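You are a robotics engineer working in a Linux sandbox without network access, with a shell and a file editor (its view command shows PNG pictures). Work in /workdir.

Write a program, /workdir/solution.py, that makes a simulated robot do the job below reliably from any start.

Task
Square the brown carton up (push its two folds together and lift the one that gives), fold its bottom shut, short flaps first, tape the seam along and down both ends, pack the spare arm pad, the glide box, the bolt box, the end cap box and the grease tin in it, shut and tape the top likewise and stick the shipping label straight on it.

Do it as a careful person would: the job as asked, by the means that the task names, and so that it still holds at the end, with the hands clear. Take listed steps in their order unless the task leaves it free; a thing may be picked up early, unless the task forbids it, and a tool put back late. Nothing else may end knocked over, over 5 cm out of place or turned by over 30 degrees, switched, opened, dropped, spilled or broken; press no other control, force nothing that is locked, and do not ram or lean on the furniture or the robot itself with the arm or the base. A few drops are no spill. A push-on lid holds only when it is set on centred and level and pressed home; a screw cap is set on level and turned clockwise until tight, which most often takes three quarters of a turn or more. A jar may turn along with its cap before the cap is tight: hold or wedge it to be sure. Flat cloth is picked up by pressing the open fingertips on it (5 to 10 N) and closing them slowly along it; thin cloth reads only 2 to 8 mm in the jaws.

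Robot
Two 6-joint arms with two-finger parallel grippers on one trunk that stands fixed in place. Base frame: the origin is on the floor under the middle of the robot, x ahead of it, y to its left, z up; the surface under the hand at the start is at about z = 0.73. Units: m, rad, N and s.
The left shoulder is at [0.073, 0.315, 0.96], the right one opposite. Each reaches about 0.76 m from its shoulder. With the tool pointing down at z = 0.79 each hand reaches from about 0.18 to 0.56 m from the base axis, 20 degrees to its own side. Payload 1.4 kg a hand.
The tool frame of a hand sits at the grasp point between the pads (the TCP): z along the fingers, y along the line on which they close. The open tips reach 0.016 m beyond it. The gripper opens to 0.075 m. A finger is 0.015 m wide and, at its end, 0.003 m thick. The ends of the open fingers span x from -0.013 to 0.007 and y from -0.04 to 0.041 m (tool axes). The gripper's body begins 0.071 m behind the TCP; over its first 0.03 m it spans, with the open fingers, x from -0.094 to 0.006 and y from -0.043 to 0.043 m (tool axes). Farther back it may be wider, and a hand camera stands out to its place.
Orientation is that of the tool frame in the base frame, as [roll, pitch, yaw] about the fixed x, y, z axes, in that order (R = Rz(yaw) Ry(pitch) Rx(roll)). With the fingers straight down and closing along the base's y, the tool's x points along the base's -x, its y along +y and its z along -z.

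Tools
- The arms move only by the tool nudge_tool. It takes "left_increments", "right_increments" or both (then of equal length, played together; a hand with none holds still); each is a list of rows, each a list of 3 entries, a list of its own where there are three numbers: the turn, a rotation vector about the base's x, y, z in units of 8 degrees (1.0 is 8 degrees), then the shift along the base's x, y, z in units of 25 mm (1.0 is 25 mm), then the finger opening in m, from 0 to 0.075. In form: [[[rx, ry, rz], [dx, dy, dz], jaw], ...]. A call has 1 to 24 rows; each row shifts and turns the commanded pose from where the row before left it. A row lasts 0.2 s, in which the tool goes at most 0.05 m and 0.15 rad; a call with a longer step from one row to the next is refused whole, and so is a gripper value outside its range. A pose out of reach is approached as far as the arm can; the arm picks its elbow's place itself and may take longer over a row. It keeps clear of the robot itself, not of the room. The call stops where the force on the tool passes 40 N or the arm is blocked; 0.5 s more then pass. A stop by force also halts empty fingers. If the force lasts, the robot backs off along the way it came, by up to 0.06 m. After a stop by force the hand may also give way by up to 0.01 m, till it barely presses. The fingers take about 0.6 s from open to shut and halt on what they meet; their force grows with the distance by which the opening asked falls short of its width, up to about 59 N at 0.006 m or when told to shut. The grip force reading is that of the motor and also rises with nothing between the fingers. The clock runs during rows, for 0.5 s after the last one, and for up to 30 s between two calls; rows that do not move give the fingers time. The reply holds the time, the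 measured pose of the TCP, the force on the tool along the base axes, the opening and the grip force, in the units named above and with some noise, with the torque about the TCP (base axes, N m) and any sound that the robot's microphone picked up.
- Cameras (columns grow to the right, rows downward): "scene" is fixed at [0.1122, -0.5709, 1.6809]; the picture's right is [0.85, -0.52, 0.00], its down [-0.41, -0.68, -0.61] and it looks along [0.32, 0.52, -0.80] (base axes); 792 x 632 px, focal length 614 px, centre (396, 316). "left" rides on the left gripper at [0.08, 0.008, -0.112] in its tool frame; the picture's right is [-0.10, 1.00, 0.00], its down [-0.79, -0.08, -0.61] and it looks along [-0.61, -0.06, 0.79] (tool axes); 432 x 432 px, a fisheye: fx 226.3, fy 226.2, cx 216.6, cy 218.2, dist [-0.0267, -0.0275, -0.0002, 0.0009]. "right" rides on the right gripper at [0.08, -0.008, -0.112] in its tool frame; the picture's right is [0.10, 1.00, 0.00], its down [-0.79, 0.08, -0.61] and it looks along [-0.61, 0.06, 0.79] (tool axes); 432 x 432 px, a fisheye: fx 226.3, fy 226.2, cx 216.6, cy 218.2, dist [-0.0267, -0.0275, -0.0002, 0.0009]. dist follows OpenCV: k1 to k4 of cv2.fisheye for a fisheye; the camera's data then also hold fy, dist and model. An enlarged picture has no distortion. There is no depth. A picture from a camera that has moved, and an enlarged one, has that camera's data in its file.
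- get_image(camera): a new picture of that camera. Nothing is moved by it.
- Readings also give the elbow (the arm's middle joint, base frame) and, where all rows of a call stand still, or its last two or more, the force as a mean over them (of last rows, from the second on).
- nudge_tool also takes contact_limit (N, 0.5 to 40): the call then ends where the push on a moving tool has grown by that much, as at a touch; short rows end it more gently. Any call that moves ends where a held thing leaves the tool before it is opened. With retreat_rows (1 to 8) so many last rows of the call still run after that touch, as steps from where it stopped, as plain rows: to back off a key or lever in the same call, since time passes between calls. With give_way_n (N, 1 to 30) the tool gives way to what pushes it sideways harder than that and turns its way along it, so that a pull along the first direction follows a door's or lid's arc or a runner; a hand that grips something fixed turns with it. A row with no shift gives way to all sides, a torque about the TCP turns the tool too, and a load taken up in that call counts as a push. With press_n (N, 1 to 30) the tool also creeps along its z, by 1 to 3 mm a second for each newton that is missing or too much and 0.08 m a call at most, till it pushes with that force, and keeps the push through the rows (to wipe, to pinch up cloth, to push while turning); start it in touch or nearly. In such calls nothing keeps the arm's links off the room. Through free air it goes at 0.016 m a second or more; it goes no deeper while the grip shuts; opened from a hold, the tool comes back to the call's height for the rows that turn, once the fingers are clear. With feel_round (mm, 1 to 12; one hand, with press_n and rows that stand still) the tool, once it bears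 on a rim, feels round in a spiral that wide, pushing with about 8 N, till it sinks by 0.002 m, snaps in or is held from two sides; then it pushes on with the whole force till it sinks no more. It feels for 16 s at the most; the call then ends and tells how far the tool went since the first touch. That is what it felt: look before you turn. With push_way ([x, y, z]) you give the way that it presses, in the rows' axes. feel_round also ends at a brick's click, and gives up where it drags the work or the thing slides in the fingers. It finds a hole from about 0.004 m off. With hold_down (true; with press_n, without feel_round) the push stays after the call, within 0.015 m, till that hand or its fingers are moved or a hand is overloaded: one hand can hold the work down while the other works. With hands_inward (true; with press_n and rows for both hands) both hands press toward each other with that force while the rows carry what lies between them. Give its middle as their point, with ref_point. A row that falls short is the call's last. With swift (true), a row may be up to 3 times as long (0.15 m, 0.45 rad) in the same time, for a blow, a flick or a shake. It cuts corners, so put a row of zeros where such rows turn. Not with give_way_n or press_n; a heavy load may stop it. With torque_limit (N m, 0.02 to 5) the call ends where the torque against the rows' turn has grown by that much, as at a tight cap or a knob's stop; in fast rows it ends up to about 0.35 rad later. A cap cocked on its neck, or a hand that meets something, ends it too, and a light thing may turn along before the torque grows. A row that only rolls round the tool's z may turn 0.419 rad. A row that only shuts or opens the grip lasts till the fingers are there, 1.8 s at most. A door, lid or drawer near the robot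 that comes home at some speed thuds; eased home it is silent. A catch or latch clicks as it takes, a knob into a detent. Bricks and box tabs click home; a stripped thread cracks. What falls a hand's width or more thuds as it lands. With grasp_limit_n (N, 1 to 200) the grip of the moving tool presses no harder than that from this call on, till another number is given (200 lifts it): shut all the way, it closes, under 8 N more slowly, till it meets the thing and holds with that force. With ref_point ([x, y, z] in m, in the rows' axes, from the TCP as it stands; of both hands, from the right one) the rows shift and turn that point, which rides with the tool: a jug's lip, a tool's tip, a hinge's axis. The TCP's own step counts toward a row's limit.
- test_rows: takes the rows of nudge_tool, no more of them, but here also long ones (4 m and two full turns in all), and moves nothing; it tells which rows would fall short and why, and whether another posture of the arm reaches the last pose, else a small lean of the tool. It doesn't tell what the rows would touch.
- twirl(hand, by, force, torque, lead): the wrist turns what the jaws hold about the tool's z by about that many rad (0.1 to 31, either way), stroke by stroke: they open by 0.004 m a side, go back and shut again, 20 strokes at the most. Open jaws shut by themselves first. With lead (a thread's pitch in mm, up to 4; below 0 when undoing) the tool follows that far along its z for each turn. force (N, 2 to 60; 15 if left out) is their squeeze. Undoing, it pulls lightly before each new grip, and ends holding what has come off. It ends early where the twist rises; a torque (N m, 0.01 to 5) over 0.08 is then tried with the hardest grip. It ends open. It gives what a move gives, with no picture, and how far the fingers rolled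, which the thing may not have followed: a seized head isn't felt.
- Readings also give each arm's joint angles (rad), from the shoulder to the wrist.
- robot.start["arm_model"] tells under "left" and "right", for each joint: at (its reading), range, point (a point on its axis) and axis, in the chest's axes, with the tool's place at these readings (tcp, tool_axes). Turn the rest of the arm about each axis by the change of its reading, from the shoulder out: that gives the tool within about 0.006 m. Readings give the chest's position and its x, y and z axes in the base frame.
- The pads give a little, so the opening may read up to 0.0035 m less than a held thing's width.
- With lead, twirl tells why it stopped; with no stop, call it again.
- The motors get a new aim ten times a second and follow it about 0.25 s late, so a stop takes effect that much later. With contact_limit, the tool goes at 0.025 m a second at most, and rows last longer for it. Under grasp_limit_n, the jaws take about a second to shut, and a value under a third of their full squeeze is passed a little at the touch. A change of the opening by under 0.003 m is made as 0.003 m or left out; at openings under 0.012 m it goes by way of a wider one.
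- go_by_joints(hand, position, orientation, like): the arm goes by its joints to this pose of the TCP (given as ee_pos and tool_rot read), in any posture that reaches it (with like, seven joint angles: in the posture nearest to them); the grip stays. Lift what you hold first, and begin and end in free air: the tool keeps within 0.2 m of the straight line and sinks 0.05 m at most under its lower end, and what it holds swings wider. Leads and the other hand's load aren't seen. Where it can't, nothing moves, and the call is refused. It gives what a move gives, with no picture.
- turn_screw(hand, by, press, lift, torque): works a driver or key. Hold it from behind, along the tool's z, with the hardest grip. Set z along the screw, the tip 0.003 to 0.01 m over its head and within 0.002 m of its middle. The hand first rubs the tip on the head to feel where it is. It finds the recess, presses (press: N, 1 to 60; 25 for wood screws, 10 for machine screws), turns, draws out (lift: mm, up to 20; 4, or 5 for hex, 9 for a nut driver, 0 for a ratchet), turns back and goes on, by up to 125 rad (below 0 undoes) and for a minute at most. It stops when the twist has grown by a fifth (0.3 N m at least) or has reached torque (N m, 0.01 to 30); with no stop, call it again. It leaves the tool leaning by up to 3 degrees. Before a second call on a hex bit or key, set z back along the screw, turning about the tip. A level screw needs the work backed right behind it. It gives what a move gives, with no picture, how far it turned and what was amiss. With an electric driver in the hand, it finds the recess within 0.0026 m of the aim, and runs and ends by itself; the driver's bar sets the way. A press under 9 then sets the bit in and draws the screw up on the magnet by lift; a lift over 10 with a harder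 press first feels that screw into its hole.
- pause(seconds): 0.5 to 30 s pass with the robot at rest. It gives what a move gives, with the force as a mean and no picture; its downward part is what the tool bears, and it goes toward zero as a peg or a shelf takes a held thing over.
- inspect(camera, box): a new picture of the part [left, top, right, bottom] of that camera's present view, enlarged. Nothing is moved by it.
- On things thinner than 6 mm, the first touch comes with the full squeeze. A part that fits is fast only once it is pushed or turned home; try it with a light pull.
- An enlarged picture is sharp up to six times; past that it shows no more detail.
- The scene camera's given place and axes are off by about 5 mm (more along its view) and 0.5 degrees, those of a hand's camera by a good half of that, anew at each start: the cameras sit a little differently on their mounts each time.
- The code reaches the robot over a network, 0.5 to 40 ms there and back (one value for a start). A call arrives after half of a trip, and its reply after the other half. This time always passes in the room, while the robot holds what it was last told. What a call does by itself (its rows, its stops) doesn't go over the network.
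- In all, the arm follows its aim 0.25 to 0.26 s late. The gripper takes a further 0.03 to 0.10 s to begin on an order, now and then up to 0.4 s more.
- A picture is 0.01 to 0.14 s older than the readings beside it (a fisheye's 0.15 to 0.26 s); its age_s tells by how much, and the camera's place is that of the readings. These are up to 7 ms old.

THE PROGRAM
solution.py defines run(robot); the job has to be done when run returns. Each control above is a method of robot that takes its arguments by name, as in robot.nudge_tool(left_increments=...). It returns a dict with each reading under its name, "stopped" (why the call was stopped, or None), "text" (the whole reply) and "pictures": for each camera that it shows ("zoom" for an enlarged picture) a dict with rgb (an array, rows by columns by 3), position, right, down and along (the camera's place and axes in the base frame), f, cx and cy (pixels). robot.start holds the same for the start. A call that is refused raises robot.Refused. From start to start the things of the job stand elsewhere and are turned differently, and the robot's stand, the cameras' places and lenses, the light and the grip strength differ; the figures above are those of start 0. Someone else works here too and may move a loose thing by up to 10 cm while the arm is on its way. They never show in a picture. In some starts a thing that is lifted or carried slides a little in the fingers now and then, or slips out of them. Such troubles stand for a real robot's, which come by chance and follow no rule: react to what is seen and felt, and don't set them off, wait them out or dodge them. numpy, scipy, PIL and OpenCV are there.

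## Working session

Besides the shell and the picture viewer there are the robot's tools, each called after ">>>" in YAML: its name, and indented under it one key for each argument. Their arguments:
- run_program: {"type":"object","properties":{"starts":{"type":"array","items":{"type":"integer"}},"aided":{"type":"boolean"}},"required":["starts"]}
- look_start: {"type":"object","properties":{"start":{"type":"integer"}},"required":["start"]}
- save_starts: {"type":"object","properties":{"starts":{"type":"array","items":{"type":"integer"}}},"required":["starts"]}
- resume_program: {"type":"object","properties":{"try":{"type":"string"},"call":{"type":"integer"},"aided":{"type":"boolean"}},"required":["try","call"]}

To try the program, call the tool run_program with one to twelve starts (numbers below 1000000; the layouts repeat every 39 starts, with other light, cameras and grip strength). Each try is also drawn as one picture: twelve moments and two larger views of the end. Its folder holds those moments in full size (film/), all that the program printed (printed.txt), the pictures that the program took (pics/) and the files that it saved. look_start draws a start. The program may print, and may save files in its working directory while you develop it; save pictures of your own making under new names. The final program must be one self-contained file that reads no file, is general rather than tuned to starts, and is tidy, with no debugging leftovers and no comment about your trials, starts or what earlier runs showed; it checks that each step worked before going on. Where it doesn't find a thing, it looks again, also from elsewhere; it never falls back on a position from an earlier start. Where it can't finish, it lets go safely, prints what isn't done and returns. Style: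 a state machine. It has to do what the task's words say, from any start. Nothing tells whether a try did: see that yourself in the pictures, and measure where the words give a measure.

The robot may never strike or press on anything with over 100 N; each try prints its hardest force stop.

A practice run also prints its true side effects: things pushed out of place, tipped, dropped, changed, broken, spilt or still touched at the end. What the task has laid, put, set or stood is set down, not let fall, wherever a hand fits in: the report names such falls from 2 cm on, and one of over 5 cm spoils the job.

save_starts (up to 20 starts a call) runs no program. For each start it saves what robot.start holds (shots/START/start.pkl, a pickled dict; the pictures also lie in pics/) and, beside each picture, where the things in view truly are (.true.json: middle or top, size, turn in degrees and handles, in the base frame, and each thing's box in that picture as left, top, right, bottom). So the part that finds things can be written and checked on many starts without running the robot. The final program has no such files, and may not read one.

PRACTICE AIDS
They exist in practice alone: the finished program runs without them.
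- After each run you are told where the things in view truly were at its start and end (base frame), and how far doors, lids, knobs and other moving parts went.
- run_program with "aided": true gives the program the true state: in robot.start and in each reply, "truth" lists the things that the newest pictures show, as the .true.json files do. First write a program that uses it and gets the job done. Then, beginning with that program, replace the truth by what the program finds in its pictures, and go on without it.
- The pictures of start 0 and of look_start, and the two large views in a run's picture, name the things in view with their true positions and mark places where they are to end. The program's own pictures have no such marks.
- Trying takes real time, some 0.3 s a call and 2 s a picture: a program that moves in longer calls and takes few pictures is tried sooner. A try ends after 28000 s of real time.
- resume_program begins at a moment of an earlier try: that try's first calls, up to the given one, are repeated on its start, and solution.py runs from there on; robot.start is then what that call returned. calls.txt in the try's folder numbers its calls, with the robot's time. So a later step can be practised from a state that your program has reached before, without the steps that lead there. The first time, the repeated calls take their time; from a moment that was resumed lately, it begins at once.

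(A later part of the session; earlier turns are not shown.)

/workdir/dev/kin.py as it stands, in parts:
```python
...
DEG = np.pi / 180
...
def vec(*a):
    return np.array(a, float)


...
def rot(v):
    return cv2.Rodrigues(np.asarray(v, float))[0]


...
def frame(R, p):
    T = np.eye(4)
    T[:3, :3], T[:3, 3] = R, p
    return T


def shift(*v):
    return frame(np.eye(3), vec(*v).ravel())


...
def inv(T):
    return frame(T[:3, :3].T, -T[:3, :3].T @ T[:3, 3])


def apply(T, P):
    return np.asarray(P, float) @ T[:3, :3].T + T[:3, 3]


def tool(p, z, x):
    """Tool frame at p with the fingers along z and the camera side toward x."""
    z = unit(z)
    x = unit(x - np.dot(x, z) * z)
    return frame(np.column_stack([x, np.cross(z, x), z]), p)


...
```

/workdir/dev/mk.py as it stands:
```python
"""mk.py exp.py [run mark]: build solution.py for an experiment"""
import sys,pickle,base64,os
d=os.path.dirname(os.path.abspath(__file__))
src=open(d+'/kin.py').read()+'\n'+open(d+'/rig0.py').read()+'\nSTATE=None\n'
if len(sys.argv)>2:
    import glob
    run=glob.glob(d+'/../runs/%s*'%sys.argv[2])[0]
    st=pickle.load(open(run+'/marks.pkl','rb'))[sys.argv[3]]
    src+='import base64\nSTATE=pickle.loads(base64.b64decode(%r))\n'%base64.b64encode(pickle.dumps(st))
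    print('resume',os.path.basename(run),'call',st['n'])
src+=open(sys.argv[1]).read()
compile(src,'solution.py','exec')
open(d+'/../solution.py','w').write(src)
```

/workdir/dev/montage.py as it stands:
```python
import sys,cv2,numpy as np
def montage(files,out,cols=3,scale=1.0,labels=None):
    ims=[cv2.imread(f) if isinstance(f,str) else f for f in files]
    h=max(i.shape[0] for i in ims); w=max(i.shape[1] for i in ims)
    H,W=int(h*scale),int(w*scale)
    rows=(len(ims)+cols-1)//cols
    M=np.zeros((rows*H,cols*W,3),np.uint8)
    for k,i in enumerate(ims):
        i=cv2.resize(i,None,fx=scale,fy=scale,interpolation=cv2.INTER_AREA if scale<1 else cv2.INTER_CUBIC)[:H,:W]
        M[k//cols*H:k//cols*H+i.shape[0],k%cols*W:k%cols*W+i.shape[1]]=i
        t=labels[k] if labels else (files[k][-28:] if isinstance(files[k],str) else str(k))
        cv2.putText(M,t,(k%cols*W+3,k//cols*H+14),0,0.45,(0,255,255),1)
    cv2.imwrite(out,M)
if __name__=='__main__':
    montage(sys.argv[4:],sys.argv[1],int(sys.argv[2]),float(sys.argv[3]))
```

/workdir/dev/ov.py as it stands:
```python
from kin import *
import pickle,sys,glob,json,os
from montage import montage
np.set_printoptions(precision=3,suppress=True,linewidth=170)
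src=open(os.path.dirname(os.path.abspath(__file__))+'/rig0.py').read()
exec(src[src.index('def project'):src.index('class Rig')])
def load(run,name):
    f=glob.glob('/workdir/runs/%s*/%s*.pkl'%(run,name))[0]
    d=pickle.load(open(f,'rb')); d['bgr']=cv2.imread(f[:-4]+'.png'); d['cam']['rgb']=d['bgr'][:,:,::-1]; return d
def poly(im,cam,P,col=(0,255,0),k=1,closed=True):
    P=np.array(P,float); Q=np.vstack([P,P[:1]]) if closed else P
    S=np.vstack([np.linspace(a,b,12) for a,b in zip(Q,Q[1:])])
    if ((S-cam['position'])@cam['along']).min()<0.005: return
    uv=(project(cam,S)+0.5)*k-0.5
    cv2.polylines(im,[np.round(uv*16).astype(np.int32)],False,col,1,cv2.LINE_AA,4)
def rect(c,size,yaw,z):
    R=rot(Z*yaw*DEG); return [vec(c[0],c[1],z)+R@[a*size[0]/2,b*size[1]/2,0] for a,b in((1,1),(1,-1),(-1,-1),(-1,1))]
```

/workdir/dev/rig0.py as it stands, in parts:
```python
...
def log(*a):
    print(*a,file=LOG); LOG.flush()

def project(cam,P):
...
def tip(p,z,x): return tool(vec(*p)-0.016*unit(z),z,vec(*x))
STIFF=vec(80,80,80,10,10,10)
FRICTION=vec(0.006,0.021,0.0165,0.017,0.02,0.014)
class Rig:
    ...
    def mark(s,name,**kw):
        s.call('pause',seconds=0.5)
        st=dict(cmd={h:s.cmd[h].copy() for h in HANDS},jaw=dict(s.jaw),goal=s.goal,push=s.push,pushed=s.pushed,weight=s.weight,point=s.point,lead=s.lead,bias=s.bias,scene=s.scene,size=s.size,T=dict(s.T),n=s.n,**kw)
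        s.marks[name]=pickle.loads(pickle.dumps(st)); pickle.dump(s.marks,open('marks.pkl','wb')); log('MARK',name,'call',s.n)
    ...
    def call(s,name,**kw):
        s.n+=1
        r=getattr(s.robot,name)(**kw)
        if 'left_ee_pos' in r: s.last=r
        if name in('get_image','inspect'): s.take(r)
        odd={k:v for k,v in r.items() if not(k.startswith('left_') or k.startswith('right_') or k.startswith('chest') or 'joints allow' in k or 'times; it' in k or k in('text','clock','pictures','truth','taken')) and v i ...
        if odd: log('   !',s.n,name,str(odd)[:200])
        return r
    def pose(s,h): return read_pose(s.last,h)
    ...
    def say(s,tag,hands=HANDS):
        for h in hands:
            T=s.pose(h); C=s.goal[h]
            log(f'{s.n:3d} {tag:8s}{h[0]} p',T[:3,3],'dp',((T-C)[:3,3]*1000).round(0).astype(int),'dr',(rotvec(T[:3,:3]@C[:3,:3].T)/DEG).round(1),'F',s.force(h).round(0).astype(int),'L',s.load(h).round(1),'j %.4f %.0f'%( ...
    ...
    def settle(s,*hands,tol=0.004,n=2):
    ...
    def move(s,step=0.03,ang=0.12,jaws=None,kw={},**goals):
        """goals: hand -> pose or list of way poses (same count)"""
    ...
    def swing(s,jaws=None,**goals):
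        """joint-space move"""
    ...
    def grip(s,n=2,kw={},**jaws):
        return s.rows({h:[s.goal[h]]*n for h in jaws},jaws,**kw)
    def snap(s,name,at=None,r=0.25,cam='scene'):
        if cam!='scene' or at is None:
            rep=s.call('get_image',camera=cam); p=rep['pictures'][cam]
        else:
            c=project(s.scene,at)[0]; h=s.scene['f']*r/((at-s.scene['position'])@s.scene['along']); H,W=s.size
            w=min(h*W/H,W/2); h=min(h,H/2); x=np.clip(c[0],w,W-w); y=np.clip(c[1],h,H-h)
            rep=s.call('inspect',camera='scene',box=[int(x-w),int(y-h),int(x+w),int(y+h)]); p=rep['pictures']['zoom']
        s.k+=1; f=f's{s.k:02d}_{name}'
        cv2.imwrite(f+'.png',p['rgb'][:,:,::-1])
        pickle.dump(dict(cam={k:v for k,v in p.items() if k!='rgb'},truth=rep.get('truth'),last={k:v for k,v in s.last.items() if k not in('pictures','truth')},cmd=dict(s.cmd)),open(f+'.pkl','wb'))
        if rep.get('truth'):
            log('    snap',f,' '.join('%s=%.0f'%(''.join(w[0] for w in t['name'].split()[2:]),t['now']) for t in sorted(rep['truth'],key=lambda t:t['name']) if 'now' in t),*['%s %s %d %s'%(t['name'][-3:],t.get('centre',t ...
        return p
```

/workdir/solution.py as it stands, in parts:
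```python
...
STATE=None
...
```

View /workdir/view/m.png

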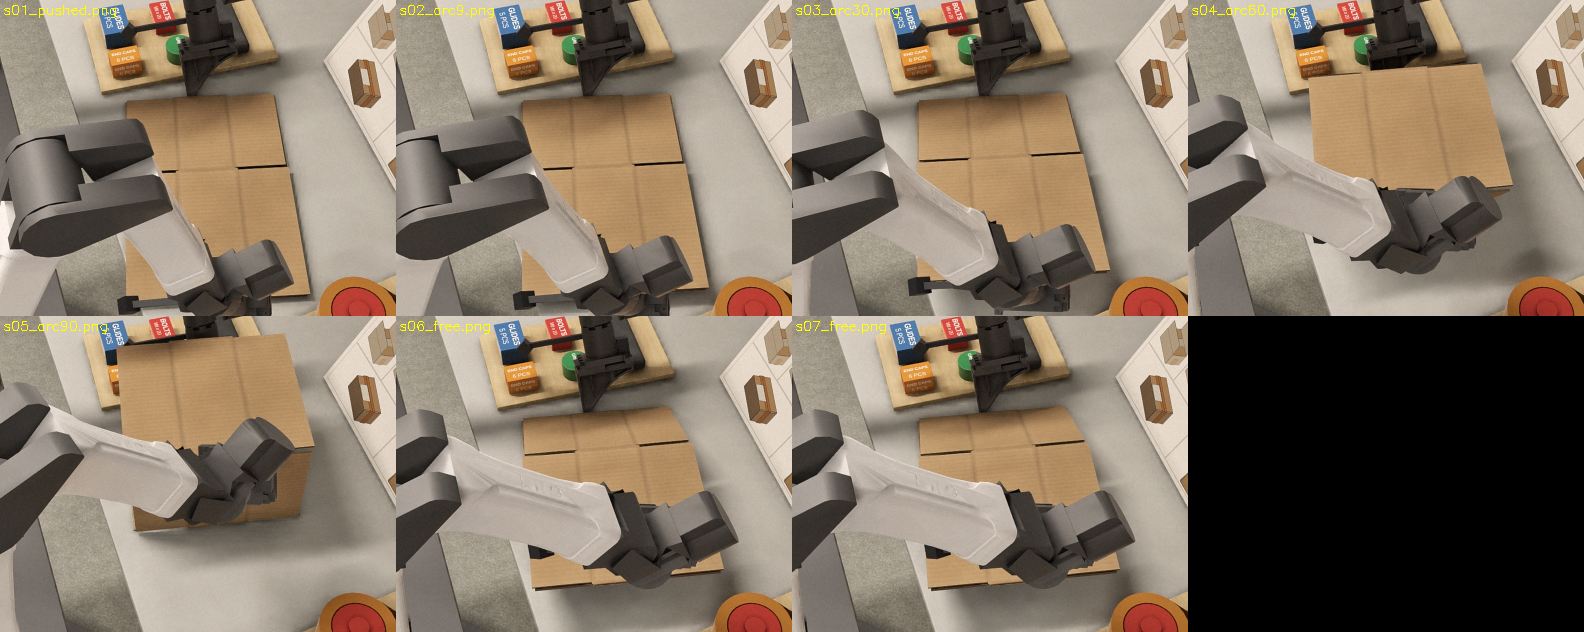

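```bash
cd /workdir/dev; cat >> ov.py <<'E'
def loadpic(path):
    c=json.load(open(path[:-4]+'.json')); c={k:(np.array(v) if isinstance(v,list) else v) for k,v in c.items()}; c['rgb']=cv2.imread(path)[:,:,::-1]; return c
def rectify(cam,T,xr,yr,res,grid=0.02):
    xs=np.arange(xr[0],xr[1],res); ys=np.arange(yr[1],yr[0],-res)
    G=np.stack([*np.meshgrid(xs,ys),np.zeros((len(ys),len(xs)))],-1)
    uv=project(cam,apply(T,G.reshape(-1,3))).reshape(len(ys),len(xs),2).astype(np.float32)
    im=cv2.remap(np.ascontiguousarray(cam['rgb'][:,:,::-1]),uv[...,0],uv[...,1],cv2.INTER_CUBIC); o=im.copy()
    if grid:
        for x in np.arange(np.ceil(xr[0]/grid)*grid,xr[1],grid):
            u=int(round((x-xr[0])/res)); cv2.line(o,(u,0),(u,len(ys)),(0,255,0)); cv2.putText(im,'%d'%round(x*1000),(u+1,len(ys)-4),0,0.35,(0,255,255))
        for y in np.arange(np.ceil(yr[0]/grid)*grid,yr[1],grid):
            v=int(round((yr[1]-y)/res)); cv2.line(o,(0,v),(len(xs),v),(0,255,0)); cv2.putText(im,'%d'%round(y*1000),(1,v-1),0,0.35,(0,255,255))
    return cv2.addWeighted(im,0.75,o,0.25,0)
E
python3 - <<'E'
from ov import *
c=loadpic('../runs/002_start1/pics/005_zoom.png')
a=rectify(c,frame(rot(Z*7*DEG),[0.499,-0.333,0.796]),(-0.18,0.18),(-0.1,0.11),0.0004)
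c=loadpic('../shots/8/pics/000_scene.png')
d=json.load(open('../shots/8/pics/000_scene.true.json'))
t=[t for t in d['things'] if t['name']=='shipping label'][0]
T=frame(rot(Z*(t['yaw']+90)*DEG),t['centre'])@shift(-0.021,0.156,-0.021)
b=rectify(c,T,(-0.18,0.18),(-0.1,0.11),0.0004)
montage([a,b],'../view/m.png',2,1)
E
```

```text
(no output)
```

View /workdir/view/m.png

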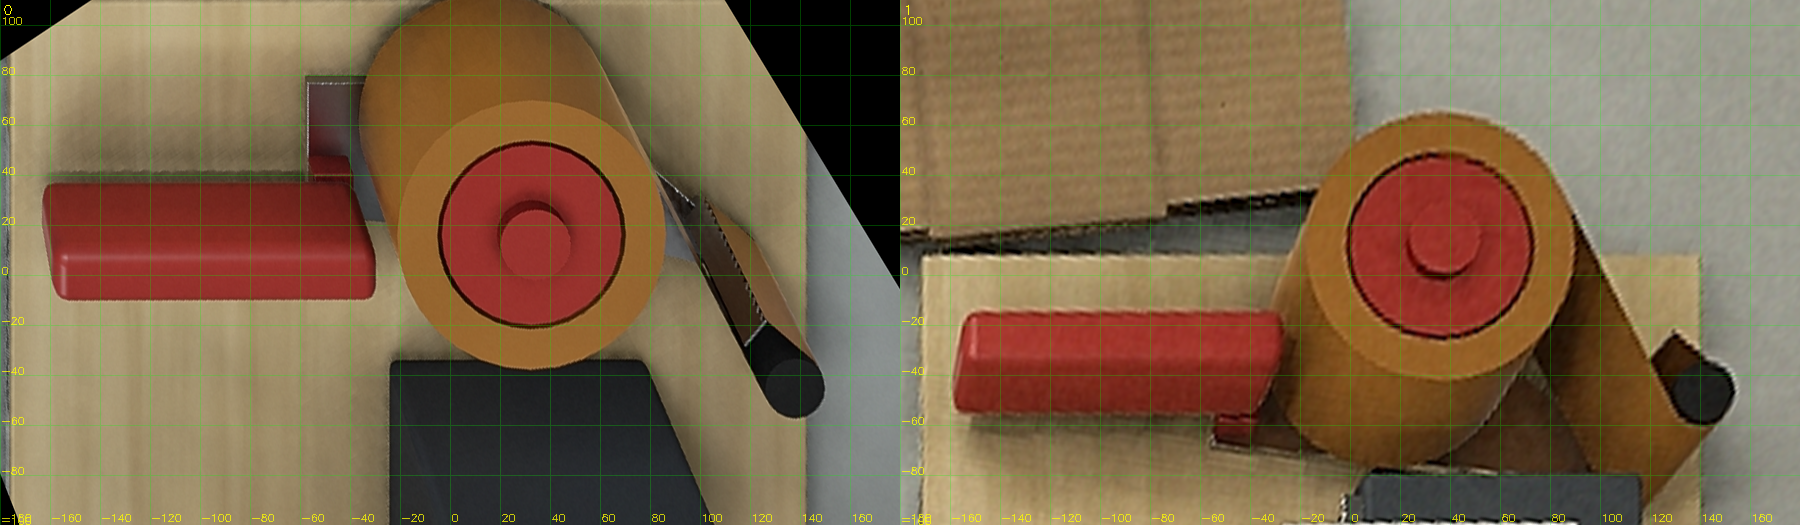

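```bash
cd /workdir; python3 - <<'E'
s=open('dev/rig0.py').read()
s=s.replace("if t['name'] in('brown carton','brown carton inside')]","if t['name'] in WATCH]").replace("STIFF=vec","WATCH=['brown carton','brown carton inside']\nSTIFF=vec")
open('dev/rig0.py','w').write(s)
E
cat > dev/gun.py <<'E'
ROLLER=vec(0.1415,-0.0505,0)
def gun_pose(p,nose,alpha):
    """gun frame with the roller's centre at p, nose heading `nose` (angle), pitched down by alpha"""
    R=rot(Z*nose)@rot(Y*alpha*DEG)@rot(X*np.pi/2)
    return frame(R,vec(*p)-R@ROLLER)
E
cat dev/gun.py > dev/e4.py; cat >> dev/e4.py <<'E'
WATCH[:]=['red tape gun']
def run(robot):
    g=Rig(robot,STATE)
    t=g.T['red tape gun']; G=frame(rot(Z*t['yaw']*DEG),t['centre'])
    H=tool([-0.085,-0.015,-0.004],[np.tan(20*DEG),0,-1],-X)   # tool in gun frame
    g.swing(right=shift(0,0,0.08)@G@H,left=tool([0.25,0.5,0.95],-Z,-X),jaws=dict(right=0.05))
    g.move(right=G@H); g.settle('right'); g.say('at',['right'])
    g.snap('at',cam='right')
    g.grip(right=0,n=4); g.say('shut',['right']); g.snap('shut',cam='right')
    g.mark('a',G=G,H=H)
    g.move(right=shift(0,0,0.1)@G@H,step=0.01); g.say('lift',['right']); g.snap('lift',cam='right'); g.snap('lift',apply(G,[0,0,0.1]),0.17)
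    p=vec(0.53,-0.1,0.80)
    g.swing(right=gun_pose(p+Z*0.08,0,45)@H); g.say('up',['right']); g.snap('up',cam='right'); g.snap('up',p+[-0.08,0,0.14],0.2)
    g.mark('b',G=G,H=H)
E
python3 dev/mk.py dev/e4.py
```

```text
(no output)
```

>>> run_program:
  starts: [1]
  aided: true

```text
start 1: the program ran to its end; ended at 17 s after 15 calls; force stops 0; side effects: tape gun is still touched; picture: runs/009_start1/film.png
truly, at the start (base frame, m): brown carton middle [0.439, 0.037, 0.732], turned -100.0 degrees; spare arm pad middle [0.496, 0.353, 0.754], turned 81.0 degrees; brown carton inside top [0.395, 0.045, 0.818], turned -100.0 degrees; glide box middle [0.698, 0.281, 0.761], turned 81.0 degrees; bolt box middle [0.603, 0.29, 0.757], turned 81.0 degrees; end cap box middle [0.712, 0.375, 0.759], turned 171.0 degrees; grease tin middle [0.608, 0.386, 0.757], turned 81.0 degrees; shipping label middle [0.539, -0.485, 0.817], turned -83.0 degrees; red tape gun middle [0.499, -0.333, 0.771], turned 7.0 degrees; packing board middle [0.516, -0.417, 0.736], turned -83.0 degrees; label feeder middle [0.565, -0.482, 0.779], turned -83.0 degrees; brown carton right bottom flap middle [0.314, -0.148, 0.735], turned to -0.0 degrees (shut 90.0, open 0.0); teal work t-shirt middle [0.477, 0.623, 0.774], its own corners (two of the hem, then the upper outer ends) [[0.383, 0.614, 0.734], [0.487, 0.642, 0.732], [0.396, 0.494, 0.742], [0.408, 0.682, 0.731]], the middle of its top edge [0.587, 0.59, 0.734], 12% lying open; brown carton back bottom flap middle [0.316, -0.113, 0.742], turned to 0.0 degrees (shut 90.0, open 0.0); brown carton back wall middle [0.408, -0.13, 0.742], turned to 178.0 degrees (shut 90.0, open 0.0); brown carton back top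 flap middle [0.501, -0.147, 0.742], turned to 0.0 degrees (shut 90.0, open 0.0)
truly, at the end (base frame, m): brown carton middle [0.439, 0.037, 0.732], turned -100.0 degrees; spare arm pad middle [0.496, 0.353, 0.754], turned 81.0 degrees; brown carton inside top [0.395, 0.045, 0.818], turned -100.0 degrees; glide box middle [0.698, 0.281, 0.761], turned 81.0 degrees; bolt box middle [0.603, 0.29, 0.757], turned 81.0 degrees; end cap box middle [0.712, 0.375, 0.759], turned 171.0 degrees; grease tin middle [0.608, 0.386, 0.757], turned 81.0 degrees; shipping label middle [0.539, -0.485, 0.817], turned -83.0 degrees; red tape gun middle [0.464, -0.105, 0.979], turned -6.0 degrees; brown carton back wall middle [0.408, -0.13, 0.742], turned to 178.0 degrees (shut 90.0, open 0.0); brown carton back bottom flap middle [0.316, -0.113, 0.742], turned to 0.0 degrees (shut 90.0, open 0.0); teal work t-shirt middle [0.477, 0.623, 0.774], its own corners (two of the hem, then the upper outer ends) [[0.383, 0.614, 0.734], [0.487, 0.642, 0.732], [0.396, 0.494, 0.742], [0.408, 0.682, 0.731]], the middle of its top edge [0.587, 0.59, 0.734], 12% lying open; brown carton back top flap middle [0.501, -0.147, 0.742], turned to 0.0 degrees (shut 90.0, open 0.0); brown carton front bottom flap middle [0.347, 0.054, 0.732], turned to 0.0 degrees (shut 90.0, open 0.0); brown carton left wall middle [0.446, 0.071, 0.739], turned to 2.0 degrees (shut 90.0, open 0.0); brown carton left bottom flap middle [0.357, 0.088, 0.739], turned to 0.0 degrees (shut 90.0, open 0.0)
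truly, parts that move: brown carton right bottom flap turns from 90 (shut) to 0 (open) degrees: -0 at the start, -0 to -0 on the way, -0 at the end; brown carton back bottom flap turns from 90 (shut) to 0 (open) degrees: 0 at the start, 0 to 0 on the way, 0 at the end; brown carton back wall turns from 90 (shut) to 0 (open) degrees: 178 at the start, 178 to 178 on the way, 178 at the end; brown carton back top flap turns from 90 (shut) to 0 (open) degrees: 0 at the start, 0 to 0 on the way, 0 at the end; brown carton right top flap turns from 90 (shut) to 0 (open) degrees: -0 at the start, -0 to -0 on the way, -0 at the end; brown carton right wall turns from 90 (shut) to 0 (open) degrees: 2 at the start, 2 to 2 on the way, 2 at the end; brown carton front bottom flap turns from 90 (shut) to 0 (open) degrees: 0 at the start, 0 to 0 on the way, 0 at the end; brown carton left wall turns from 90 (shut) to 0 (open) degrees: 2 at the start, 2 to 2 on the way, 2 at the end
```

```bash
cd /workdir; dev/v 3 0.65
```

```text
/workdir/runs/009_start1
  4 at      r p [ 0.417 -0.359  0.766] dp [ 0 -1 -1] dr [ 0.  -0.1 -0.1] F [-1  1 -4] L [-0.1 -0.2  0.8] j 0.0500 0
    snap s01_at btf=0 bw=178 rbf=-0 rtf=-0 rw=2 gun [0.499, -0.333, 0.771] 7 0
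  6 shut    r p [ 0.418 -0.359  0.768] dp [ 1 -1  1] dr [ 0.4 -0.3 -0.4] F [0 0 0] L [ 0.3 -0.1 -0.6] j 0.0220 52
    snap s02_shut btf=0 bw=178 rbf=-0 rtf=-0 rw=2 gun [0.499, -0.326, 0.772] 10 2
MARK a call 8
  9 lift    r p [ 0.396 -0.355  0.85 ] dp [-20   3 -17] dr [ 1.3  5.  -0.4] F [ 0  0 -9] L [ 0.9 -0.5  7. ] j 0.0220 52
    snap s03_lift btf=0 bw=178 rbf=-0 rtf=-0 rw=2 gun [0.476, -0.322, 0.845] 10 5
    snap s04_lift btf=0 bw=178 rbf=-0 rtf=-0 rw=2 gun [0.476, -0.322, 0.845] 10 5
 12 up      r p [ 0.397 -0.097  1.04 ] dp [  2  -1 -26] dr [-2.   7.7 -2.1] F [ 8 -2 -4] L [ 1.3 -0.1  5.5] j 0.0220 52
    snap s05_up bbf=0 btf=0 bw=178 fbf=0 lbf=0 lw=2 gun [0.464, -0.105, 0.98] -6 86
    snap s06_up bbf=0 btf=0 bw=178 fbf=0 lbf=0 lw=2 gun [0.464, -0.105, 0.98] -6 86
MARK b call 15
```

View /workdir/view/m.png

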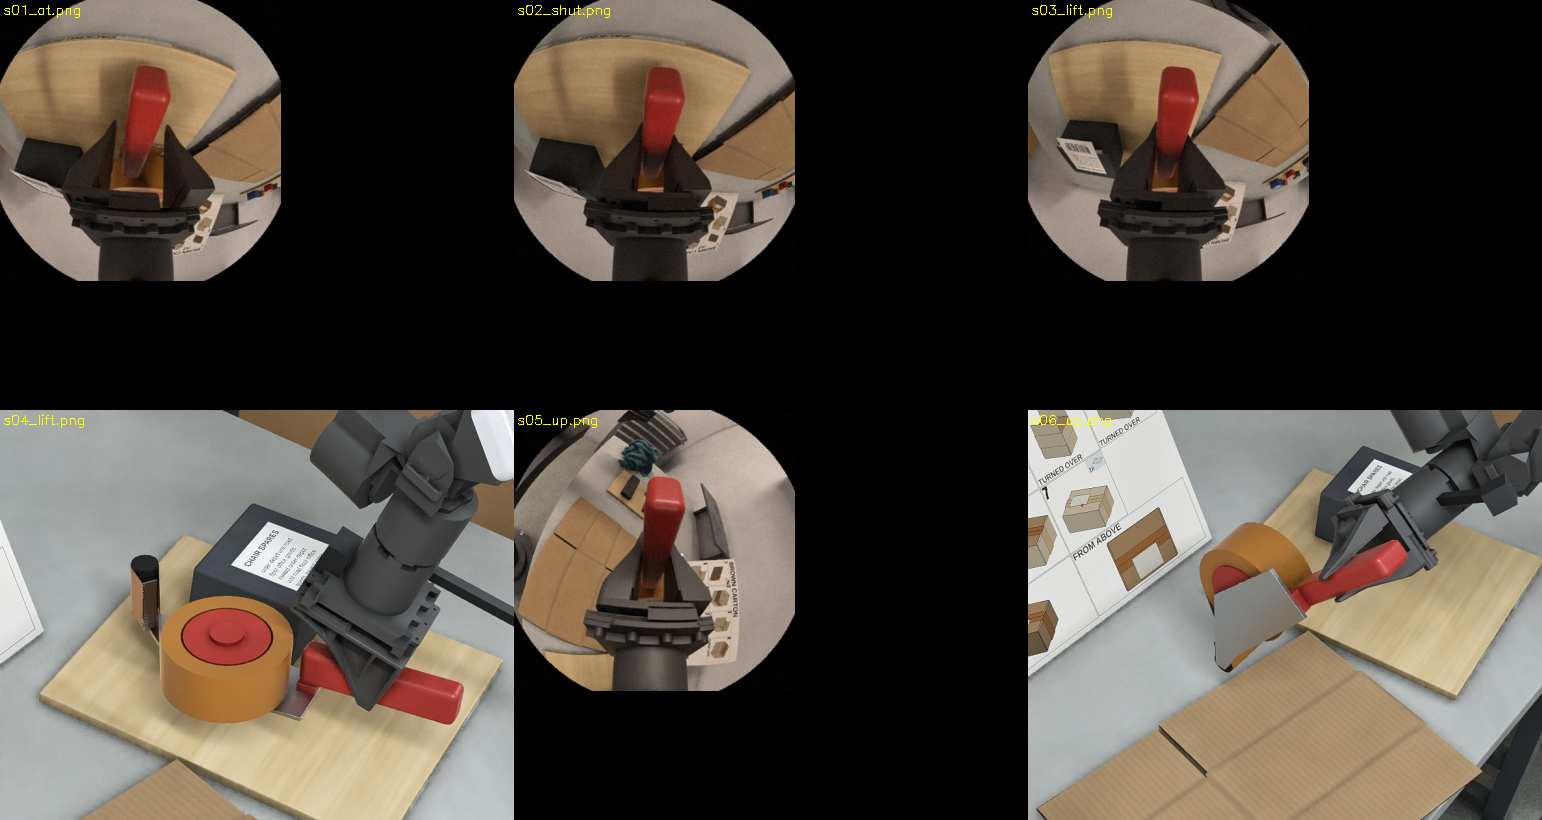

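```bash
cd /workdir; cat dev/gun.py > dev/e4.py; cat >> dev/e4.py <<'E'
WATCH[:]=['red tape gun','brown carton']
def run(robot):
    g=Rig(robot,STATE); G,H=g.G,g.H
    g.weight['right']=(4.3,apply(inv(H),[0.01,0,0])); g.point['right']=apply(inv(H),ROLLER); g.bias['right']*=0
    R=['right']
    def at(x,z,al): return gun_pose([x,-0.13,z],0,al)@H
    def look(n): 
        g.say(n,R); Gm=g.pose('right')@inv(H); log('      roller',apply(Gm,ROLLER),'gun',Gm[:3,3]); g.snap(n,vec(0.47,-0.13,0.79),0.11)
    L=tip([0.33,0.02,0.742],[0.3,-0.8,-1],-X)
    g.swing(left=shift(0,0,0.08)@L,right=at(0.53,0.82,60),jaws=dict(left=0)); look('air')
    g.push['left']=-8*Z
    g.move(left=L,right=at(0.53,0.775,60)); look('near')
    g.push['right']=-4*Z
    g.move(right=at(0.53,0.756,60),step=0.005); look('on')
    g.move(right=at(0.48,0.756,60),step=0.008); look('draw')
    g.move(right=at(0.42,0.756,60),step=0.008); look('draw')
    g.mark('c',G=G,H=H)
    g.push['right']=0*Z
    g.move(right=at(0.39,0.80,60),step=0.008); look('lift')
    g.move(right=at(0.41,0.80,90),step=0.008); look('tilt')
    g.move(right=at(0.42,0.83,100),step=0.008); look('tilt')
    g.move(right=at(0.38,0.88,60),step=0.008); look('away')
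E
python3 dev/mk.py dev/e4.py 009 b
```

```text
resume 009_start1 call 15
```

>>> resume_program:
  try: "009_start1"
  call: 15
  aided: true

```text
start 1: the program ran to its end; ended at 46 s after 20 calls; force stops 0; side effects: tape gun is still touched; picture: runs/010_start1/film.png
truly, at the start (base frame, m): brown carton middle [0.439, 0.037, 0.732], turned -100.0 degrees; spare arm pad middle [0.496, 0.353, 0.754], turned 81.0 degrees; brown carton inside top [0.395, 0.045, 0.818], turned -100.0 degrees; glide box middle [0.698, 0.281, 0.761], turned 81.0 degrees; bolt box middle [0.603, 0.29, 0.757], turned 81.0 degrees; end cap box middle [0.712, 0.375, 0.759], turned 171.0 degrees; grease tin middle [0.608, 0.386, 0.757], turned 81.0 degrees; shipping label middle [0.539, -0.485, 0.817], turned -83.0 degrees; red tape gun middle [0.499, -0.333, 0.771], turned 7.0 degrees; packing board middle [0.516, -0.417, 0.736], turned -83.0 degrees; label feeder middle [0.565, -0.482, 0.779], turned -83.0 degrees; brown carton right bottom flap middle [0.314, -0.148, 0.735], turned to -0.0 degrees (shut 90.0, open 0.0); teal work t-shirt middle [0.477, 0.623, 0.774], its own corners (two of the hem, then the upper outer ends) [[0.383, 0.614, 0.734], [0.487, 0.642, 0.732], [0.396, 0.494, 0.742], [0.408, 0.682, 0.731]], the middle of its top edge [0.587, 0.59, 0.734], 12% lying open; brown carton back bottom flap middle [0.316, -0.113, 0.742], turned to 0.0 degrees (shut 90.0, open 0.0); brown carton back wall middle [0.408, -0.13, 0.742], turned to 178.0 degrees (shut 90.0, open 0.0); brown carton back top flap middle [0.501, -0.147, 0.742], turned to 0.0 degrees (shut 90.0, open 0.0)
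truly, at the end (base frame, m): brown carton middle [0.441, 0.036, 0.732], turned -100.0 degrees; spare arm pad middle [0.496, 0.353, 0.754], turned 81.0 degrees; brown carton inside top [0.397, 0.044, 0.819], turned -100.0 degrees; glide box middle [0.698, 0.281, 0.761], turned 81.0 degrees; bolt box middle [0.603, 0.29, 0.757], turned 81.0 degrees; end cap box middle [0.712, 0.375, 0.759], turned 171.0 degrees; grease tin middle [0.608, 0.386, 0.757], turned 81.0 degrees; shipping label middle [0.539, -0.485, 0.817], turned -83.0 degrees; brown carton front bottom flap middle [0.349, 0.053, 0.732], turned to -0.0 degrees (shut 90.0, open 0.0); brown carton left bottom flap middle [0.359, 0.086, 0.738], turned to 0.4 degrees (shut 90.0, open 0.0); red tape gun middle [0.356, -0.129, 1.027], turned -1.0 degrees; brown carton left wall middle [0.448, 0.07, 0.739], turned to 2.0 degrees (shut 90.0, open 0.0); brown carton back bottom flap middle [0.318, -0.114, 0.742], turned to -0.0 degrees (shut 90.0, open 0.0); brown carton back wall middle [0.41, -0.132, 0.742], turned to 178.0 degrees (shut 90.0, open 0.0); brown carton left top flap middle [0.536, 0.054, 0.739], turned to 0.0 degrees (shut 90.0, open 0.0); brown carton front top flap middle [0.534, 0.018, 0.732], turned to 0.0 degrees (shut 90.0, open 0.0)
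truly, parts that move: brown carton right bottom flap turns from 90 (shut) to 0 (open) degrees: -0 at the start, -0 to -0 on the way, 0 at the end; brown carton back bottom flap turns from 90 (shut) to 0 (open) degrees: 0 at the start, 0 to 0 on the way, -0 at the end; brown carton back wall turns from 90 (shut) to 0 (open) degrees: 178 at the start, 178 to 178 on the way, 178 at the end; brown carton back top flap turns from 90 (shut) to 0 (open) degrees: 0 at the start, 0 to 0.4 on the way, 0.4 at the end; brown carton front bottom flap turns from 90 (shut) to 0 (open) degrees: 0 at the start, -0.1 to 0 on the way, -0 at the end; brown carton left wall turns from 90 (shut) to 0 (open) degrees: 2 at the start, 2 to 2 on the way, 2 at the end; brown carton left bottom flap turns from 90 (shut) to 0 (open) degrees: 0 at the start, 0 to 0.4 on the way, 0.4 at the end; brown carton left top flap turns from 90 (shut) to 0 (open) degrees: 0 at the start, 0 to 0 on the way, 0 at the end
```

```bash
cd /workdir; dev/v 3 0.65
```

```text
/workdir/runs/010_start1
 16 air     r p [ 0.445 -0.127  1.031] dp [-2 -1 -3] dr [ 0.2  0.8 -0.6] F [-8  3 -5] L [ 0.   0.3 -0.4] j 0.0220 52
      roller [ 0.525 -0.131  0.816] gun [ 0.5   -0.131  0.964]
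    snap s01_air bbf=0 bw=178 fbf=0 lbf=0 ltf=0 lw=2 rbf=-0 ton [0.439, 0.037, 0.732] -100 0 gun [0.503, -0.13, 0.962] -2 89
 18 near    r p [ 0.447 -0.127  0.991] dp [-1 -1  2] dr [ 0.3  0.6 -0.4] F [ 1 -1  0] L [ 0.8  0.9 -1.3] j 0.0220 52
      roller [ 0.527 -0.131  0.776] gun [ 0.501 -0.131  0.925]
    snap s02_near bbf=0 bw=178 fbf=-0 lbf=0 ltf=0 lw=2 rbf=-0 ton [0.441, 0.036, 0.732] -100 0 gun [0.505, -0.129, 0.923] -2 89
 20 on      r p [ 0.445 -0.128  0.97 ] dp [-3 -2  0] dr [ 0.4  1.6 -0.2] F [-1  0  4] L [ 1.   1.  -5.4] j 0.0220 52
      roller [ 0.522 -0.13   0.753] gun [ 0.499 -0.131  0.902]
    snap s03_on bbf=-0 btf=0 bw=178 fbf=-0 lbf=0 lw=2 rbf=0 ton [0.441, 0.036, 0.732] -100 0 gun [0.502, -0.128, 0.902] -1 89
 22 draw    r p [ 0.398 -0.127  0.968] dp [ 0 -1 -2] dr [ 0.6 -0.1  0.1] F [ 7 -3 -3] L [ 0.1  0.3 -5. ] j 0.0220 52
      roller [ 0.48  -0.128  0.754] gun [ 0.453 -0.13   0.902]
    snap s04_draw bbf=-0 bw=178 fbf=-0 lbf=0 ltf=0 lw=2 rbf=0 ton [0.441, 0.036, 0.732] -100 0 gun [0.457, -0.129, 0.901] 0 89
 24 draw    r p [ 0.337 -0.127  0.969] dp [-1 -1 -1] dr [0.7 0.7 0. ] F [ 6 -4 -3] L [ 0.9  1.3 -6.2] j 0.0220 52
      roller [ 0.417 -0.129  0.754] gun [ 0.392 -0.131  0.902]
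    snap s05_draw bbf=-0 bw=178 fbf=-0 lbf=0 ltf=0 lw=2 rbf=0 ton [0.441, 0.036, 0.732] -100 0 gun [0.396, -0.13, 0.902] 0 89
MARK c call 26
 27 lift    r p [ 0.308 -0.127  1.016] dp [ 0 -1  2] dr [ 0.6  0.5 -0.5] F [ 7 -3 -6] L [ 1.3  1.7 -2.7] j 0.0220 52
      roller [ 0.389 -0.13   0.801] gun [ 0.363 -0.131  0.949]
    snap s06_lift bbf=-0 bw=178 fbf=-0 lbf=0 ltf=0 lw=2 rbf=0 ton [0.441, 0.036, 0.732] -100 0 gun [0.367, -0.13, 0.948] -1 89
 29 tilt    r p [ 0.445 -0.127  1.027] dp [-1 -1  0] dr [ 0.2  0.5 -0.3] F [-9  5 -5] L [ 0.   0.3 -0.6] j 0.0220 52
      roller [ 0.407 -0.13   0.8  ] gun [ 0.459 -0.13   0.941]
    snap s07_tilt bbf=-0 bw=178 fbf=-0 lbf=0 ltf=0 lw=2 rbf=0 ton [0.441, 0.036, 0.732] -100 0 gun [0.461, -0.128, 0.937] -21 89
 31 tilt    r p [ 0.493 -0.126  1.049] dp [-1  0  2] dr [ 0.1  0.2 -0.1] F [-12   5  -6] L [ 0.   0.1 -0.3] j 0.0220 52
      roller [ 0.418 -0.13   0.832] gun [ 0.493 -0.13   0.963]
    snap s08_tilt bbf=-0 bw=178 fbf=-0 lbf=0 ltf=0 lw=2 rbf=0 ton [0.441, 0.036, 0.732] -100 0 gun [0.495, -0.127, 0.958] -171 89
 34 away    r p [ 0.298 -0.126  1.097] dp [1 0 3] dr [ 0.6  1.  -0.1] F [ 6 -6 -2] L [ 1.   0.8 -1.4] j 0.0220 52
      roller [ 0.377 -0.128  0.881] gun [ 0.353 -0.129  1.03 ]
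    snap s09_away bbf=-0 bw=178 fbf=-0 lbf=0 ltf=0 lw=2 rbf=0 ton [0.441, 0.036, 0.732] -100 0 gun [0.356, -0.129, 1.027] -1 89
```

View /workdir/view/m.png

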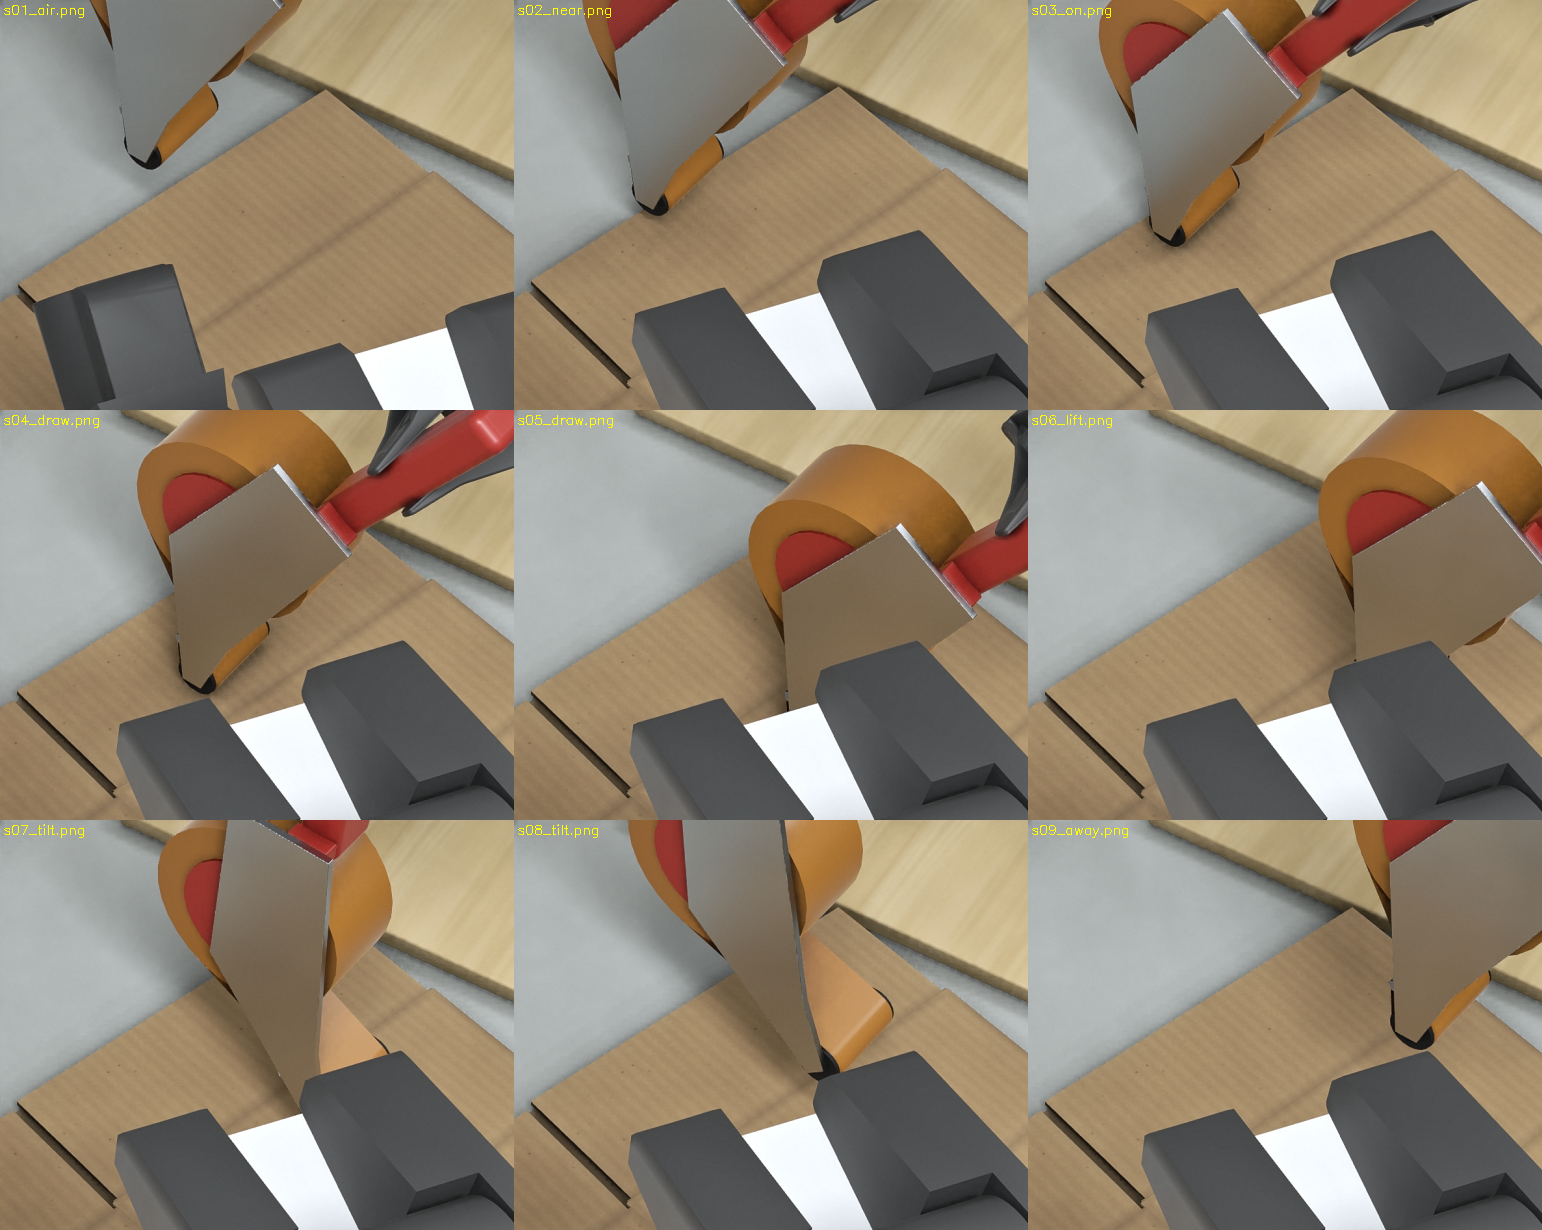

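```bash
cd /workdir; cat dev/gun.py > dev/e4.py; cat >> dev/e4.py <<'E'
WATCH[:]=['brown carton']
def run(robot):
    g=Rig(robot,STATE); G,H=g.G,g.H
    g.weight['right']=(4.3,apply(inv(H),[0.01,0,0])); g.point['right']=apply(inv(H),ROLLER); g.bias['right']*=0
    R=['right']
    def at(x,z,al,y=-0.13): return gun_pose([x,y,z],0,al)@H
    def look(n): 
        g.say(n,R); Gm=g.pose('right')@inv(H); log('      roller',apply(Gm,ROLLER)); g.snap(n,vec(0.47,-0.13,0.77),0.11)
    for al,f,y in ((60,14,-0.13),(20,10,-0.15),(100,10,-0.11),(130,8,-0.13)):
        x=0.52 if al<110 else 0.44
        g.push['right']=0*Z
        g.swing(right=at(x,0.80,al,y)); g.move(right=at(x,0.77,al,y))
        g.push['right']=-f*Z
        g.move(right=at(x,0.756,al,y),step=0.005); g.say('on',R); g.call('pause',seconds=1)
        g.move(right=at(x-0.07,0.756,al,y),step=0.005); look('draw%d'%al)
        g.push['right']=0*Z
        g.move(right=at(x-0.09,0.80,al,y),step=0.008); look('lift')
E
python3 dev/mk.py dev/e4.py 009 b
```

```text
resume 009_start1 call 15
```

>>> resume_program:
  try: "009_start1"
  call: 15
  aided: true

```text
start 1: the program ran to its end; ended at 66 s after 32 calls; force stops 0; side effects: tape gun is still touched; picture: runs/011_start1/film.png
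truly, at the start (base frame, m): brown carton middle [0.439, 0.037, 0.732], turned -100.0 degrees; spare arm pad middle [0.496, 0.353, 0.754], turned 81.0 degrees; brown carton inside top [0.395, 0.045, 0.818], turned -100.0 degrees; glide box middle [0.698, 0.281, 0.761], turned 81.0 degrees; bolt box middle [0.603, 0.29, 0.757], turned 81.0 degrees; end cap box middle [0.712, 0.375, 0.759], turned 171.0 degrees; grease tin middle [0.608, 0.386, 0.757], turned 81.0 degrees; shipping label middle [0.539, -0.485, 0.817], turned -83.0 degrees; red tape gun middle [0.499, -0.333, 0.771], turned 7.0 degrees; packing board middle [0.516, -0.417, 0.736], turned -83.0 degrees; label feeder middle [0.565, -0.482, 0.779], turned -83.0 degrees; brown carton right bottom flap middle [0.314, -0.148, 0.735], turned to -0.0 degrees (shut 90.0, open 0.0); teal work t-shirt middle [0.477, 0.623, 0.774], its own corners (two of the hem, then the upper outer ends) [[0.383, 0.614, 0.734], [0.487, 0.642, 0.732], [0.396, 0.494, 0.742], [0.408, 0.682, 0.731]], the middle of its top edge [0.587, 0.59, 0.734], 12% lying open; brown carton back bottom flap middle [0.316, -0.113, 0.742], turned to 0.0 degrees (shut 90.0, open 0.0); brown carton back wall middle [0.408, -0.13, 0.742], turned to 178.0 degrees (shut 90.0, open 0.0); brown carton back top flap middle [0.501, -0.147, 0.742], turned to 0.0 degrees (shut 90.0, open 0.0)
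truly, at the end (base frame, m): brown carton middle [0.395, 0.051, 0.732], turned -107.0 degrees; spare arm pad middle [0.496, 0.353, 0.754], turned 81.0 degrees; brown carton inside top [0.353, 0.064, 0.818], turned -107.0 degrees; glide box middle [0.698, 0.281, 0.761], turned 81.0 degrees; bolt box middle [0.603, 0.29, 0.757], turned 81.0 degrees; end cap box middle [0.712, 0.375, 0.759], turned 171.0 degrees; grease tin middle [0.608, 0.386, 0.757], turned 81.0 degrees; shipping label middle [0.539, -0.485, 0.817], turned -83.0 degrees; red tape gun middle [0.589, -0.122, 0.876], turned 119.0 degrees; brown carton back top flap middle [0.434, -0.139, 0.741], turned to 0.4 degrees (shut 90.0, open 0.0); carton leaflet middle [0.826, -0.126, 0.863], turned -92.0 degrees; brown carton front top flap middle [0.485, 0.023, 0.732], turned to 0.1 degrees (shut 90.0, open 0.0); brown carton left top flap middle [0.491, 0.058, 0.739], turned to -0.0 degrees (shut 90.0, open 0.0); teal work t-shirt middle [0.477, 0.623, 0.774], its own corners (two of the hem, then the upper outer ends) [[0.383, 0.614, 0.734], [0.487, 0.642, 0.732], [0.396, 0.494, 0.742], [0.408, 0.682, 0.731]], the middle of its top edge [0.587, 0.59, 0.734], 12% lying open; brown carton back wall middle [0.344, -0.111, 0.742], turned to 178.0 degrees (shut 90.0, open 0.0); brown carton left wall middle [0.406, 0.085, 0.739], turned to 2.0 degrees (shut 90.0, open 0.0)
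truly, parts that move: brown carton right bottom flap turns from 90 (shut) to 0 (open) degrees: -0 at the start, -0 to -0 on the way, 0 at the end; brown carton back bottom flap turns from 90 (shut) to 0 (open) degrees: 0 at the start, 0 to 0 on the way, 0 at the end; brown carton back wall turns from 90 (shut) to 0 (open) degrees: 178 at the start, 178 to 178 on the way, 178 at the end; brown carton back top flap turns from 90 (shut) to 0 (open) degrees: 0 at the start, 0 to 0.4 on the way, 0.4 at the end; brown carton front bottom flap turns from 90 (shut) to 0 (open) degrees: 0 at the start, 0 to 0 on the way, 0 at the end; brown carton left wall turns from 90 (shut) to 0 (open) degrees: 2 at the start, 2 to 2 on the way, 2 at the end; brown carton front top flap turns from 90 (shut) to 0 (open) degrees: 0 at the start, 0 to 0.1 on the way, 0.1 at the end; brown carton left bottom flap turns from 90 (shut) to 0 (open) degrees: -0 at the start, -0 to -0 on the way, -0 at the end
```

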